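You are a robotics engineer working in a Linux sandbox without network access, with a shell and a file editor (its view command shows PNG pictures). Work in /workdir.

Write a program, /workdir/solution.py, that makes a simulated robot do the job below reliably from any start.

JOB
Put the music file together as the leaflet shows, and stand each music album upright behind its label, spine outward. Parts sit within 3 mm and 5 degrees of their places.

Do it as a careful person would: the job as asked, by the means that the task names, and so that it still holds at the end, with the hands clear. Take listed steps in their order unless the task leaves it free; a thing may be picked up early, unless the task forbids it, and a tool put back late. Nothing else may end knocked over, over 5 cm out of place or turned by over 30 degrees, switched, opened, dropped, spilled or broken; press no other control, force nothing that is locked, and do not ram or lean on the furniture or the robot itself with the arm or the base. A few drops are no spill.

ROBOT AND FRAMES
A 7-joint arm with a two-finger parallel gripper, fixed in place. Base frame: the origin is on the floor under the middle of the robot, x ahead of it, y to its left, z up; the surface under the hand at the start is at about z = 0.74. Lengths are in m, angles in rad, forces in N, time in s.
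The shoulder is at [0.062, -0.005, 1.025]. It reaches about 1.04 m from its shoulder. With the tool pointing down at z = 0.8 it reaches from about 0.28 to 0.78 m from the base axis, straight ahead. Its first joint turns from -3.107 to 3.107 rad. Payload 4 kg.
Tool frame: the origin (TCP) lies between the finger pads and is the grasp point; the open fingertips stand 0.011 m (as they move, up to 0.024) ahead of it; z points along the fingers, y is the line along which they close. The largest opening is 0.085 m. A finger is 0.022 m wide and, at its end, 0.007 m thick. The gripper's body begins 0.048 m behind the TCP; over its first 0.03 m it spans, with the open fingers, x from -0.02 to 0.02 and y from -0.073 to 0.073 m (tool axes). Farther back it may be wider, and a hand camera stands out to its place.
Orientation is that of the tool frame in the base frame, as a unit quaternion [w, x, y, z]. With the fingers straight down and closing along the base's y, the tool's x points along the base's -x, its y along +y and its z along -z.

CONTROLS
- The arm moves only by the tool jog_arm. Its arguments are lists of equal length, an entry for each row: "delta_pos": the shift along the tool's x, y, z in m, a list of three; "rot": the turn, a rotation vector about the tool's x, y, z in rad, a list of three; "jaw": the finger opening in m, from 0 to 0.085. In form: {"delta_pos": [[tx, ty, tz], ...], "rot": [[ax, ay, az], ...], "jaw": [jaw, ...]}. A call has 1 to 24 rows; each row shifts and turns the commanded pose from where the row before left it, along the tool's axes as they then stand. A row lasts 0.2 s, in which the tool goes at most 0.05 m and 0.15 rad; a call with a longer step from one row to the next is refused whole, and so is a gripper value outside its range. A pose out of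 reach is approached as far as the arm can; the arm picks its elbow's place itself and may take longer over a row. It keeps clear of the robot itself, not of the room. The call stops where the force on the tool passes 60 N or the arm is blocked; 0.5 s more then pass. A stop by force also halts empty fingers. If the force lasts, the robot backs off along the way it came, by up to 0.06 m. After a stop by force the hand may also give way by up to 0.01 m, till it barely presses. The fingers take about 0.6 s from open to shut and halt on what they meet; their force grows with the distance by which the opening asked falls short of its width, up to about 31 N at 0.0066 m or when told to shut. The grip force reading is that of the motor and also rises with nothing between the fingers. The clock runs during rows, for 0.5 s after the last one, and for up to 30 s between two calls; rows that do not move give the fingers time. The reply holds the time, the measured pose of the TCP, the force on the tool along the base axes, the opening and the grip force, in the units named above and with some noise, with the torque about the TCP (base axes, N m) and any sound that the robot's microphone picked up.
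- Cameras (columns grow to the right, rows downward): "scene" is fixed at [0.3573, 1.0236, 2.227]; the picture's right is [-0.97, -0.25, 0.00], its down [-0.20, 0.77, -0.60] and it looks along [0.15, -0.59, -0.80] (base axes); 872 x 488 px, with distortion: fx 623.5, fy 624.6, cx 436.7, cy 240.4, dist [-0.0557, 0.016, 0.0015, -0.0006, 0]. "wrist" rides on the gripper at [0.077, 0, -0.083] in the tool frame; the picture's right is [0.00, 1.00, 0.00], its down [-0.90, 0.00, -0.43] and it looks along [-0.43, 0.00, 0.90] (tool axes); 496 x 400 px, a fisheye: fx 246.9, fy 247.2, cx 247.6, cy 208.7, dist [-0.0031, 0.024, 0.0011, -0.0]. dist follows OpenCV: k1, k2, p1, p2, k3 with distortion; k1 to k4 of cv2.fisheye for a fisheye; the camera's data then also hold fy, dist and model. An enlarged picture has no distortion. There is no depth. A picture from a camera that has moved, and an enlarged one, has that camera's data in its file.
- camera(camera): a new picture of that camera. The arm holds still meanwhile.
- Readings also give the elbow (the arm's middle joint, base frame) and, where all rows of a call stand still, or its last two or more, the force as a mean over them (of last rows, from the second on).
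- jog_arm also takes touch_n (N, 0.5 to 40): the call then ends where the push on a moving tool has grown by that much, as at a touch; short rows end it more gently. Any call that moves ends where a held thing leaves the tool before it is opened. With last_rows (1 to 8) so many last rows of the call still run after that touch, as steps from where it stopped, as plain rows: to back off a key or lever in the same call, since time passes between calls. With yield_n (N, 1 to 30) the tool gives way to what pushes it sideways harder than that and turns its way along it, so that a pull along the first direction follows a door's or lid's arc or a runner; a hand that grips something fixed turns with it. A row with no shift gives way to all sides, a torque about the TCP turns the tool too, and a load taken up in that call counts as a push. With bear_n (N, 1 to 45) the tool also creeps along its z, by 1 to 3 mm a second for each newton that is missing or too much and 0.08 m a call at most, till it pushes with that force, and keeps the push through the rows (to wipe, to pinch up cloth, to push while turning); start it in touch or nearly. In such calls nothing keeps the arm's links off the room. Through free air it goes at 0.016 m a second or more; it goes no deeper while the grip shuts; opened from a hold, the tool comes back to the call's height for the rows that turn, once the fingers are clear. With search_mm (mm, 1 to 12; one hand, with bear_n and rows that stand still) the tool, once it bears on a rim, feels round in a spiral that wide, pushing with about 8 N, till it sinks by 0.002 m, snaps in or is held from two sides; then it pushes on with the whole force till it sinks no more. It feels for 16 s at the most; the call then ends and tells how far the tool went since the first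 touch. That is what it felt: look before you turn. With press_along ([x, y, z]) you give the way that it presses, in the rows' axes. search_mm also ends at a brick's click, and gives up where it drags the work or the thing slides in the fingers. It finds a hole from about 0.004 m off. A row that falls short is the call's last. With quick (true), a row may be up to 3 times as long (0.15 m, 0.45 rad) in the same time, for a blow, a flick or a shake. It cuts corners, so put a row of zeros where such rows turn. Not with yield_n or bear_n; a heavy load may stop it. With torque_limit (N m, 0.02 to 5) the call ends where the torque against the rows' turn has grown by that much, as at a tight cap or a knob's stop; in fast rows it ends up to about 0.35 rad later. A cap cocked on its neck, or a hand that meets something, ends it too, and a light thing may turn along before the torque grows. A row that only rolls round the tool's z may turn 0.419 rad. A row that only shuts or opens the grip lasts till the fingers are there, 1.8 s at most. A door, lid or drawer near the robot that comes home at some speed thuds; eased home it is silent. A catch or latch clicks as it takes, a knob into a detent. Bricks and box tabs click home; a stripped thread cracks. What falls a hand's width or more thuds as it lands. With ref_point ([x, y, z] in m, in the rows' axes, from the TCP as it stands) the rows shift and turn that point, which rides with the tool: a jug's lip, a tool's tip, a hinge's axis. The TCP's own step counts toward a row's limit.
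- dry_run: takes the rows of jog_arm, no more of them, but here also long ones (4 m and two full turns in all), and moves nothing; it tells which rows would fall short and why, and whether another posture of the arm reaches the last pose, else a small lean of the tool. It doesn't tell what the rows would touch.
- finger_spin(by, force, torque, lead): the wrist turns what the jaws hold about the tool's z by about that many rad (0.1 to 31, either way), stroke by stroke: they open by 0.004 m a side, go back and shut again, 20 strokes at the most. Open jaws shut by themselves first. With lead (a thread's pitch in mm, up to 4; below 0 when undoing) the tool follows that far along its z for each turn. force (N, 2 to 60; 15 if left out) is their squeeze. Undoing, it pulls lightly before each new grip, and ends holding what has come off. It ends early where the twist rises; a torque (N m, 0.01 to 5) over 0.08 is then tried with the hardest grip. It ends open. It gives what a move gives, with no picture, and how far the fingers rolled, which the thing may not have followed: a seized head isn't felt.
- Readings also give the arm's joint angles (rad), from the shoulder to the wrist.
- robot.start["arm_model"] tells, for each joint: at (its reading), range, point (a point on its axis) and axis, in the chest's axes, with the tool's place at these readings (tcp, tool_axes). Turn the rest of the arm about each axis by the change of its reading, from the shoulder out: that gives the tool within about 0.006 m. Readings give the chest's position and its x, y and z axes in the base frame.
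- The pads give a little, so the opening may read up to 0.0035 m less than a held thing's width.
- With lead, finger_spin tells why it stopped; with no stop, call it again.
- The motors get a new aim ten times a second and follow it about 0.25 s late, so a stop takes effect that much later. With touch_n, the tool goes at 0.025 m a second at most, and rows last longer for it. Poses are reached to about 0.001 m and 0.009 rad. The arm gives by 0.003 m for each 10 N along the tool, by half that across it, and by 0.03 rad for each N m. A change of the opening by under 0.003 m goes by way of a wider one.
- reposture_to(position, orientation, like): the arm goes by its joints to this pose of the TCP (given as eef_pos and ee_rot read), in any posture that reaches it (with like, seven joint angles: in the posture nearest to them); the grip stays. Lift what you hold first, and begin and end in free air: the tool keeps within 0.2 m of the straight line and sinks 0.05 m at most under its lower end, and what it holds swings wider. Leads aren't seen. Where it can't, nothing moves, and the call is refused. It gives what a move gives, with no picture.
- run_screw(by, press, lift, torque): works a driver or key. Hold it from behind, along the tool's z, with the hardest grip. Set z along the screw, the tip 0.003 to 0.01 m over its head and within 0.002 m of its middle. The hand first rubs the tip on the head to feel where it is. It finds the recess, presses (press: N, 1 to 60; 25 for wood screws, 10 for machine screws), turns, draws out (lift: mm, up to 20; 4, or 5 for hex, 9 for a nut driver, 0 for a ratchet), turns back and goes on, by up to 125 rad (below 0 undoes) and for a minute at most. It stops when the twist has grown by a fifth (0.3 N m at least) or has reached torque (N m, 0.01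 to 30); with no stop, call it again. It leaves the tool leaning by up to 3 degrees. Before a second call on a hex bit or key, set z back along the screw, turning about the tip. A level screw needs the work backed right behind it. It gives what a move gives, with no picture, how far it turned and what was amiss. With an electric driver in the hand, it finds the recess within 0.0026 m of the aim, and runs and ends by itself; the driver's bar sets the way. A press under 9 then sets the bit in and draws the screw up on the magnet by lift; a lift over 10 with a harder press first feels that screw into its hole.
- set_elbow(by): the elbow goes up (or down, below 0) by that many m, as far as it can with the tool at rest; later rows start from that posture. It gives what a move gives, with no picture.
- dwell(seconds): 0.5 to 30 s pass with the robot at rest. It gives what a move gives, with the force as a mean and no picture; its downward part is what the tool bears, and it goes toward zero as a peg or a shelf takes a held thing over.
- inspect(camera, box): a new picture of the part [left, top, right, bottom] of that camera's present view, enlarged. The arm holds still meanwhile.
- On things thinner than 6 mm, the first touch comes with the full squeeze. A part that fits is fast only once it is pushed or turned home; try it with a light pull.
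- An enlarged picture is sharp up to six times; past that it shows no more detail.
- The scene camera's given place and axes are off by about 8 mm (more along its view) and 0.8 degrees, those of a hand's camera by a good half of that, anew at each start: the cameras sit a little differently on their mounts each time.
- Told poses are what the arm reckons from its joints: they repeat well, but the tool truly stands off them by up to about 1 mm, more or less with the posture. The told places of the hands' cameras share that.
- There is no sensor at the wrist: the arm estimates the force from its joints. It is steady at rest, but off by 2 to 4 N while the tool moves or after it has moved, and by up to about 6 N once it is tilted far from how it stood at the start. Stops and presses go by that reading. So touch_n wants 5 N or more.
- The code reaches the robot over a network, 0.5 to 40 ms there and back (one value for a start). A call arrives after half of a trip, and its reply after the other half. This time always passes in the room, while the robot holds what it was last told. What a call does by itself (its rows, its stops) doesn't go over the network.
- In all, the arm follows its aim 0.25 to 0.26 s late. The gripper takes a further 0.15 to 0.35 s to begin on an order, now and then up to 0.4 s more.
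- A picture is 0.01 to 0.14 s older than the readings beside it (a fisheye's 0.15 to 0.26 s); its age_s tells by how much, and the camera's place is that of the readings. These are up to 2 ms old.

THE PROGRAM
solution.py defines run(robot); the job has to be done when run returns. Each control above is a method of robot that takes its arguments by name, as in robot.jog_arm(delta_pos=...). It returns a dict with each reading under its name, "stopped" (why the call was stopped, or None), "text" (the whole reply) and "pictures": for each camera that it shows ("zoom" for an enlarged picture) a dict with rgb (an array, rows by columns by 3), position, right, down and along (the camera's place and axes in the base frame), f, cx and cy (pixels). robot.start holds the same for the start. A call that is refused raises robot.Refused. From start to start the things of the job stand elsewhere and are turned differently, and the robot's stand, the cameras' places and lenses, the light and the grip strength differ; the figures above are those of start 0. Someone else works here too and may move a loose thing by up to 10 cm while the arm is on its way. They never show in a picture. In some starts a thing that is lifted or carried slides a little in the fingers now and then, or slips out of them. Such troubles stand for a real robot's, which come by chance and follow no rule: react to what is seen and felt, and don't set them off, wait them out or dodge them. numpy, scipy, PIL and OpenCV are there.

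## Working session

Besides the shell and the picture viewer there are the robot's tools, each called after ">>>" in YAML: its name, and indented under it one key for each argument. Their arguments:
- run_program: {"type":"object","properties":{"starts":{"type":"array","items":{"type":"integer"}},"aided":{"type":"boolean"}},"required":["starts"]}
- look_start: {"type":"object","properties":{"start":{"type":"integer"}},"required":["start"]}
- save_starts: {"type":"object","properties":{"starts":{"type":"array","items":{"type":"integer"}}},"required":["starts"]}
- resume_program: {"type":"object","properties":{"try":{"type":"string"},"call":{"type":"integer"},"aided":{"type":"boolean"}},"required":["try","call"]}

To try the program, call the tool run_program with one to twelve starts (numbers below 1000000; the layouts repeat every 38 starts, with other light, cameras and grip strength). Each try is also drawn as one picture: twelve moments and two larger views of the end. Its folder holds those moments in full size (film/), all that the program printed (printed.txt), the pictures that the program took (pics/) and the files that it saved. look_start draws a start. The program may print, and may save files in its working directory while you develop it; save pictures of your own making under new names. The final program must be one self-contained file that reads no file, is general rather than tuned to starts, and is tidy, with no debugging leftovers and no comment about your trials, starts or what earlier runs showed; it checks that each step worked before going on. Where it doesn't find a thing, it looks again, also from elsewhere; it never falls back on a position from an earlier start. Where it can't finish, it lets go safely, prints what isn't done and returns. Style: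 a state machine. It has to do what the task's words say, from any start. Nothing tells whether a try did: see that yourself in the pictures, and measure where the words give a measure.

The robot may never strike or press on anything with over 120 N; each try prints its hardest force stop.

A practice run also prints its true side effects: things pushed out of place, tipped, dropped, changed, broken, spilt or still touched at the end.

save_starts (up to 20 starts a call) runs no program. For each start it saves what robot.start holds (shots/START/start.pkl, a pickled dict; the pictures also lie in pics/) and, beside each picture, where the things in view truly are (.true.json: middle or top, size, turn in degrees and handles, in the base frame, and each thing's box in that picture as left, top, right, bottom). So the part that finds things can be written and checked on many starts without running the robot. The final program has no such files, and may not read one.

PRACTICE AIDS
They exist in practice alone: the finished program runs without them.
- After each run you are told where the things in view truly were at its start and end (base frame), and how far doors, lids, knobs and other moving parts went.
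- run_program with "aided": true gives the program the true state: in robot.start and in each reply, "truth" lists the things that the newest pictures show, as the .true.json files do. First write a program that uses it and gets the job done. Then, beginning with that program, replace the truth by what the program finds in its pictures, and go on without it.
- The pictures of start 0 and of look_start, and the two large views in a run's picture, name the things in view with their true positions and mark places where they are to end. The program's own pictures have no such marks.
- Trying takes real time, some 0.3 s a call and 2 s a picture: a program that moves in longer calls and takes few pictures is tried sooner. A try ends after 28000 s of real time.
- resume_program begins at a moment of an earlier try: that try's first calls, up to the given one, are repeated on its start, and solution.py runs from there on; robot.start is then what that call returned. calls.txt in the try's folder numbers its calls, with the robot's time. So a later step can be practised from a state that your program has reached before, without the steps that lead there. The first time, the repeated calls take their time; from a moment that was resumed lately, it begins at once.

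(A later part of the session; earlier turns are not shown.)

>>> run_program:
  starts: [157,158,159,160,162,163]

```text
start 157: the program ran to its end; ended at 1139 s after 775 calls; force stops 0; side effects: none; picture: runs/048_start157/film.png
truly, at the start (base frame, m): mirror panel middle [0.585, 0.238, 0.833], turned 0.0 degrees; file divider middle [0.585, 0.199, 0.815], turned -90.0 degrees; file divider middle [0.585, 0.159, 0.815], turned -90.0 degrees; file divider middle [0.585, 0.119, 0.815], turned -90.0 degrees; file divider middle [0.585, 0.079, 0.815], turned -90.0 degrees; file label middle [0.42, 0.112, 0.784], turned -90.0 degrees; music album middle [0.555, -0.365, 0.827], turned -90.0 degrees; file label middle [0.42, 0.256, 0.784], turned -90.0 degrees; music album middle [0.555, -0.457, 0.827], turned -90.0 degrees; file label middle [0.42, 0.064, 0.784], turned -90.0 degrees; music album middle [0.555, -0.319, 0.827], turned -90.0 degrees; file label middle [0.42, 0.208, 0.784], turned -90.0 degrees; music album middle [0.555, -0.411, 0.827], turned -90.0 degrees; file label middle [0.42, 0.16, 0.784], turned -90.0 degrees; music album middle [0.555, -0.273, 0.827], turned -90.0 degrees; label strip middle [0.42, 0.16, 0.757], turned 0.0 degrees
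truly, at the end (base frame, m): mirror panel middle [0.656, -0.101, 0.839], turned -90.0 degrees; file divider middle [0.575, -0.084, 0.821], turned -90.0 degrees; file divider middle [0.574, -0.148, 0.821], turned -90.0 degrees; file divider middle [0.575, -0.117, 0.821], turned -90.0 degrees; file divider middle [0.575, -0.053, 0.821], turned -90.0 degrees; file label middle [0.489, -0.036, 0.826], turned -90.0 degrees; music album middle [0.577, -0.036, 0.864], turned -90.0 degrees; file label middle [0.49, -0.068, 0.826], turned -90.0 degrees; music album middle [0.576, -0.069, 0.864], turned -90.0 degrees; file label middle [0.489, -0.101, 0.826], turned -90.0 degrees; music album middle [0.575, -0.101, 0.864], turned -90.0 degrees; file label middle [0.489, -0.132, 0.826], turned -90.0 degrees; music album middle [0.575, -0.132, 0.864], turned -90.0 degrees; file label middle [0.489, -0.164, 0.826], turned -90.0 degrees; music album middle [0.576, -0.166, 0.864], turned -90.0 degrees; music file middle [0.574, -0.1, 0.818], turned -90.0 degrees
The music file is complete.

start 158: the program ran to its end; ended at 1543 s after 958 calls; force stops 0; side effects: none; picture: runs/048_start158/film.png
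truly, at the start (base frame, m): mirror panel middle [0.635, 0.388, 0.833], turned 0.0 degrees; file divider middle [0.635, 0.348, 0.815], turned -90.0 degrees; file divider middle [0.635, 0.308, 0.815], turned -90.0 degrees; file divider middle [0.635, 0.268, 0.815], turned -90.0 degrees; file divider middle [0.635, 0.228, 0.815], turned -90.0 degrees; file label middle [0.47, 0.262, 0.784], turned -90.0 degrees; music album middle [0.605, -0.215, 0.827], turned -90.0 degrees; file label middle [0.47, 0.406, 0.784], turned -90.0 degrees; music album middle [0.605, -0.307, 0.827], turned -90.0 degrees; file label middle [0.47, 0.214, 0.784], turned -90.0 degrees; music album middle [0.605, -0.169, 0.827], turned -90.0 degrees; file label middle [0.47, 0.358, 0.784], turned -90.0 degrees; music album middle [0.605, -0.261, 0.827], turned -90.0 degrees; file label middle [0.47, 0.31, 0.784], turned -90.0 degrees; music album middle [0.605, -0.123, 0.827], turned -90.0 degrees; music file middle [0.624, 0.05, 0.818], turned -90.0 degrees
truly, at the end (base frame, m): mirror panel middle [0.707, 0.051, 0.839], turned 90.0 degrees; file divider middle [0.625, 0.099, 0.821], turned -90.0 degrees; file divider middle [0.625, 0.002, 0.821], turned -90.0 degrees; file divider middle [0.626, 0.034, 0.821], turned -90.0 degrees; file divider middle [0.625, 0.066, 0.821], turned -90.0 degrees; file label middle [0.539, 0.114, 0.826], turned -90.0 degrees; music album middle [0.626, 0.115, 0.864], turned -89.0 degrees; file label middle [0.539, 0.082, 0.826], turned -90.0 degrees; music album middle [0.626, 0.083, 0.864], turned -90.0 degrees; file label middle [0.54, 0.05, 0.826], turned -90.0 degrees; music album middle [0.626, 0.05, 0.864], turned -90.0 degrees; file label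 middle [0.539, 0.018, 0.826], turned -90.0 degrees; music album middle [0.626, 0.019, 0.864], turned -89.0 degrees; file label middle [0.539, -0.014, 0.826], turned -90.0 degrees; music album middle [0.626, -0.014, 0.864], turned -90.0 degrees; music file middle [0.624, 0.05, 0.818], turned -90.0 degrees
carry (purple label): the part left the fingers
locate (purple label): it is not where it was
stand_fallen (purple label): the part left the fingers
The music file is complete.

start 159: the program ran to its end; ended at 1151 s after 786 calls; force stops 0; side effects: none; picture: runs/048_start159/film.png
truly, at the start (base frame, m): mirror panel middle [0.685, 0.388, 0.833], turned 0.0 degrees; file divider middle [0.685, 0.348, 0.815], turned -90.0 degrees; file divider middle [0.685, 0.308, 0.815], turned -90.0 degrees; file divider middle [0.685, 0.268, 0.815], turned -90.0 degrees; file divider middle [0.685, 0.228, 0.815], turned -90.0 degrees; file label middle [0.52, 0.262, 0.784], turned -90.0 degrees; music album middle [0.655, -0.215, 0.827], turned -90.0 degrees; file label middle [0.52, 0.406, 0.784], turned -90.0 degrees; music album middle [0.655, -0.307, 0.827], turned -90.0 degrees; file label middle [0.52, 0.214, 0.784], turned -90.0 degrees; music album middle [0.655, -0.169, 0.827], turned -90.0 degrees; file label middle [0.52, 0.358, 0.784], turned -90.0 degrees; music album middle [0.655, -0.261, 0.827], turned -90.0 degrees; file label middle [0.52, 0.31, 0.784], turned -90.0 degrees; music album middle [0.655, -0.123, 0.827], turned -90.0 degrees; label strip middle [0.52, 0.31, 0.757], turned 0.0 degrees
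truly, at the end (base frame, m): mirror panel middle [0.722, 0.05, 0.839], turned 90.0 degrees; file divider middle [0.64, 0.098, 0.821], turned -90.0 degrees; file divider middle [0.641, 0.002, 0.821], turned -90.0 degrees; file divider middle [0.641, 0.066, 0.821], turned -90.0 degrees; file divider middle [0.641, 0.034, 0.821], turned -90.0 degrees; file label middle [0.555, 0.114, 0.826], turned -90.0 degrees; music album middle [0.64, 0.113, 0.864], turned -90.0 degrees; file label middle [0.554, 0.081, 0.826], turned -90.0 degrees; music album middle [0.64, 0.082, 0.864], turned -90.0 degrees; file label middle [0.554, 0.049, 0.826], turned -90.0 degrees; music album middle [0.642, 0.05, 0.864], turned -90.0 degrees; file label middle [0.554, 0.018, 0.826], turned -90.0 degrees; music album middle [0.642, 0.017, 0.864], turned -90.0 degrees; file label middle [0.555, -0.014, 0.826], turned -89.0 degrees; music album middle [0.642, -0.015, 0.864], turned -90.0 degrees; music file middle [0.64, 0.05, 0.818], turned -90.0 degrees
The music file is complete.

start 160: the program ran to its end; ended at 1231 s after 826 calls; force stops 0; side effects: none; picture: runs/048_start160/film.png
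truly, at the start (base frame, m): mirror panel middle [0.585, 0.338, 0.833], turned 0.0 degrees; file divider middle [0.585, 0.298, 0.815], turned -90.0 degrees; file divider middle [0.585, 0.258, 0.815], turned -90.0 degrees; file divider middle [0.585, 0.218, 0.815], turned -90.0 degrees; file divider middle [0.585, 0.178, 0.815], turned -90.0 degrees; file label middle [0.42, 0.212, 0.784], turned -90.0 degrees; music album middle [0.555, -0.265, 0.827], turned -90.0 degrees; file label middle [0.42, 0.356, 0.784], turned -90.0 degrees; music album middle [0.555, -0.357, 0.827], turned -90.0 degrees; file label middle [0.42, 0.164, 0.784], turned -90.0 degrees; music album middle [0.555, -0.219, 0.827], turned -90.0 degrees; file label middle [0.42, 0.308, 0.784], turned -90.0 degrees; music album middle [0.555, -0.311, 0.827], turned -90.0 degrees; file label middle [0.42, 0.26, 0.784], turned -90.0 degrees; music album middle [0.555, -0.173, 0.827], turned -90.0 degrees; label strip middle [0.42, 0.26, 0.757], turned 0.0 degrees
truly, at the end (base frame, m): mirror panel middle [0.656, 0.0, 0.839], turned 90.0 degrees; file divider middle [0.574, 0.048, 0.821], turned -90.0 degrees; file divider middle [0.575, -0.048, 0.821], turned -90.0 degrees; file divider middle [0.574, 0.016, 0.821], turned -90.0 degrees; file divider middle [0.576, -0.016, 0.821], turned -89.0 degrees; file label middle [0.488, 0.064, 0.826], turned -89.0 degrees; music album middle [0.576, 0.064, 0.864], turned -89.0 degrees; file label middle [0.489, 0.031, 0.826], turned -90.0 degrees; music album middle [0.575, 0.033, 0.864], turned -89.0 degrees; file label middle [0.489, 0.0, 0.826], turned -89.0 degrees; music album middle [0.577, 0.0, 0.864], turned -90.0 degrees; file label middle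 [0.49, -0.033, 0.826], turned -90.0 degrees; music album middle [0.575, -0.032, 0.864], turned -89.0 degrees; file label middle [0.489, -0.065, 0.826], turned -90.0 degrees; music album middle [0.576, -0.063, 0.864], turned -90.0 degrees; music file middle [0.574, 0.0, 0.818], turned -90.0 degrees
grasp (purple album): it has slid too far in the fingers
grasp (purple album): it has slid too far in the fingers
The music file is complete.

start 162: the program ran to its end; ended at 1451 s after 929 calls; force stops 0; side effects: none; picture: runs/048_start162/film.png
truly, at the start (base frame, m): mirror panel middle [0.635, 0.338, 0.833], turned 0.0 degrees; file divider middle [0.635, 0.298, 0.815], turned -90.0 degrees; file divider middle [0.635, 0.258, 0.815], turned -90.0 degrees; file divider middle [0.635, 0.218, 0.815], turned -90.0 degrees; file divider middle [0.635, 0.178, 0.815], turned -90.0 degrees; file label middle [0.47, 0.212, 0.784], turned -90.0 degrees; music album middle [0.605, -0.265, 0.827], turned -90.0 degrees; file label middle [0.47, 0.356, 0.784], turned -90.0 degrees; music album middle [0.605, -0.357, 0.827], turned -90.0 degrees; file label middle [0.47, 0.164, 0.784], turned -90.0 degrees; music album middle [0.605, -0.219, 0.827], turned -90.0 degrees; file label middle [0.47, 0.308, 0.784], turned -90.0 degrees; music album middle [0.605, -0.311, 0.827], turned -90.0 degrees; file label middle [0.47, 0.26, 0.784], turned -90.0 degrees; music album middle [0.605, -0.173, 0.827], turned -90.0 degrees; music file middle [0.624, 0.0, 0.818], turned -90.0 degrees
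truly, at the end (base frame, m): mirror panel middle [0.708, 0.0, 0.839], turned -90.0 degrees; file divider middle [0.627, 0.048, 0.821], turned -90.0 degrees; file divider middle [0.627, -0.048, 0.821], turned -90.0 degrees; file divider middle [0.627, -0.016, 0.821], turned -90.0 degrees; file divider middle [0.627, 0.016, 0.821], turned -90.0 degrees; file label middle [0.54, 0.064, 0.826], turned -91.0 degrees; music album middle [0.628, 0.063, 0.864], turned -90.0 degrees; file label middle [0.54, 0.032, 0.826], turned -90.0 degrees; music album middle [0.625, 0.031, 0.864], turned -90.0 degrees; file label middle [0.54, 0.0, 0.826], turned -89.0 degrees; music album middle [0.626, -0.001, 0.864], turned -90.0 degrees; file label middle [0.54, -0.032, 0.826], turned -89.0 degrees; music album middle [0.627, -0.032, 0.864], turned -90.0 degrees; file label middle [0.54, -0.064, 0.826], turned -89.0 degrees; music album middle [0.626, -0.064, 0.864], turned -90.0 degrees; music file middle [0.625, 0.0, 0.818], turned -90.0 degrees
carry (copper mirror panel): the part left the fingers
carry (pink divider): the part left the fingers
grasp (red label): it has slid too far in the fingers
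grasp (red label): it has slid too far in the fingers
The music file is complete.

start 163: the program ran to its end; ended at 1160 s after 774 calls; force stops 0; side effects: none; picture: runs/048_start163/film.png
truly, at the start (base frame, m): mirror panel middle [0.585, 0.438, 0.833], turned 0.0 degrees; file divider middle [0.585, 0.399, 0.815], turned -90.0 degrees; file divider middle [0.585, 0.359, 0.815], turned -90.0 degrees; file divider middle [0.585, 0.319, 0.815], turned -90.0 degrees; file divider middle [0.585, 0.279, 0.815], turned -90.0 degrees; file label middle [0.42, 0.312, 0.784], turned -90.0 degrees; music album middle [0.555, -0.165, 0.827], turned -90.0 degrees; file label middle [0.42, 0.456, 0.784], turned -90.0 degrees; music album middle [0.555, -0.257, 0.827], turned -90.0 degrees; file label middle [0.42, 0.264, 0.784], turned -90.0 degrees; music album middle [0.555, -0.119, 0.827], turned -90.0 degrees; file label middle [0.42, 0.408, 0.784], turned -90.0 degrees; music album middle [0.555, -0.211, 0.827], turned -90.0 degrees; file label middle [0.42, 0.36, 0.784], turned -90.0 degrees; music album middle [0.555, -0.073, 0.827], turned -90.0 degrees; label strip middle [0.42, 0.36, 0.757], turned 0.0 degrees
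truly, at the end (base frame, m): mirror panel middle [0.658, 0.101, 0.839], turned 90.0 degrees; file divider middle [0.576, 0.149, 0.821], turned -90.0 degrees; file divider middle [0.576, 0.117, 0.821], turned -90.0 degrees; file divider middle [0.578, 0.053, 0.821], turned -90.0 degrees; file divider middle [0.578, 0.085, 0.821], turned -90.0 degrees; file label middle [0.49, 0.164, 0.826], turned -90.0 degrees; music album middle [0.576, 0.164, 0.864], turned -90.0 degrees; file label middle [0.49, 0.132, 0.826], turned -90.0 degrees; music album middle [0.577, 0.134, 0.864], turned -90.0 degrees; file label middle [0.49, 0.1, 0.826], turned -90.0 degrees; music album middle [0.576, 0.101, 0.864], turned -90.0 degrees; file label middle [0.491, 0.068, 0.826], turned -90.0 degrees; music album middle [0.577, 0.069, 0.864], turned -90.0 degrees; file label middle [0.49, 0.036, 0.826], turned -90.0 degrees; music album middle [0.577, 0.037, 0.864], turned -90.0 degrees; music file middle [0.575, 0.101, 0.818], turned -90.0 degrees
The music file is complete.
```

```bash
cd /workdir; cmp solution.py runs/048_start163/solution.py && echo "same as last run"; python3 dev/lint.py; grep -nE "open\(|pickle|truth|imwrite|np\.save|np\.load" solution.py; grep -n "^import\|^from" solution.py
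```

```text
same as last run
undefined set()
once []
attrs set()
long []
6:import contextlib
7:import copy
8:import enum
9:import itertools
10:from dataclasses import dataclass
12:import cv2
13:import numpy as np
14:from scipy.ndimage import map_coordinates, maximum_filter1d, uniform_filter
15:from scipy.optimize import differential_evolution, least_squares
16:from scipy.spatial.transform import Rotation
```

View /workdir/runs/048_start162/film.png

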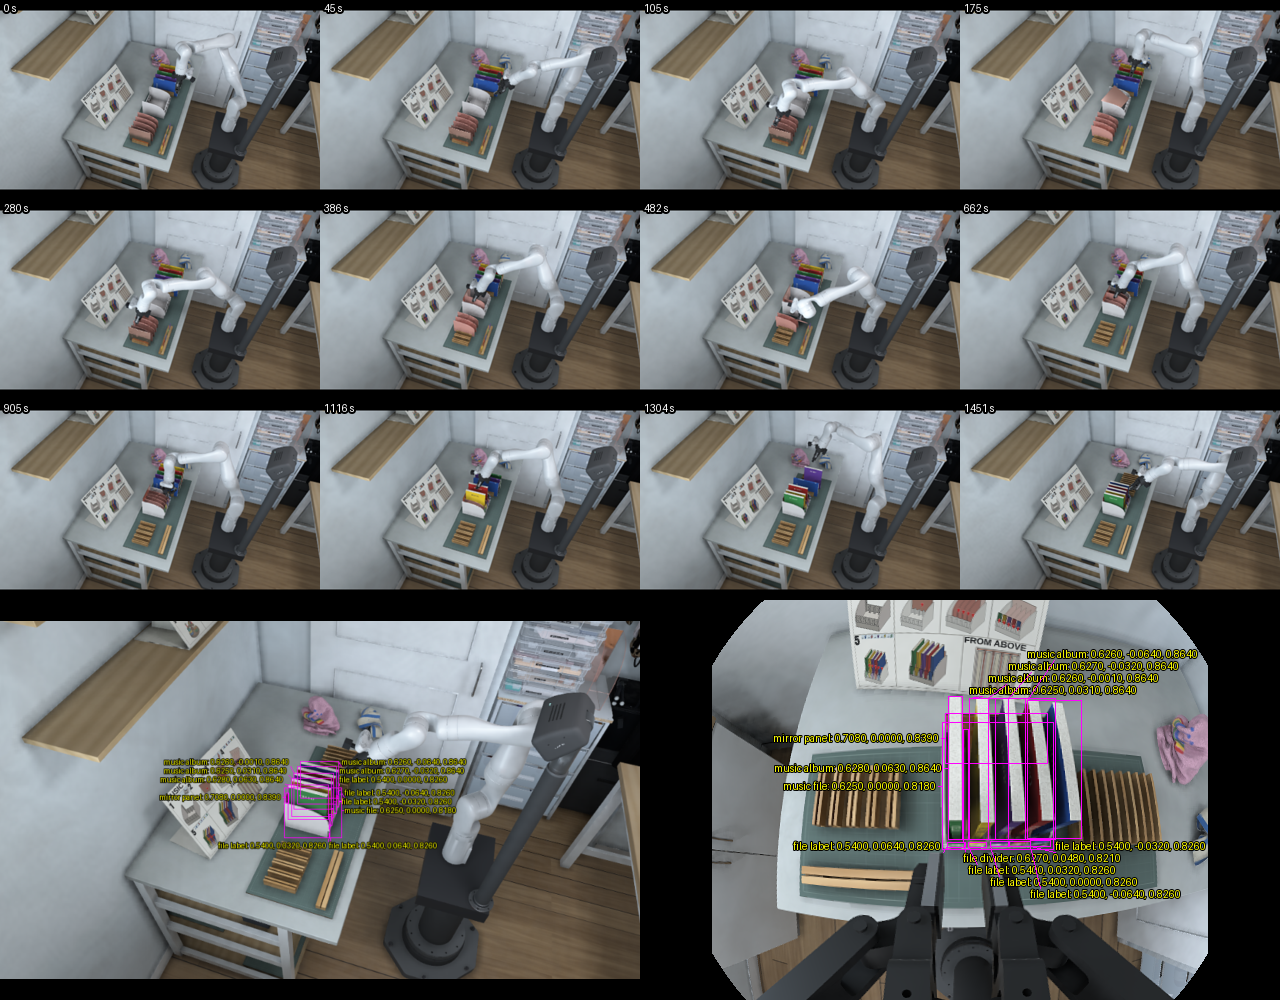

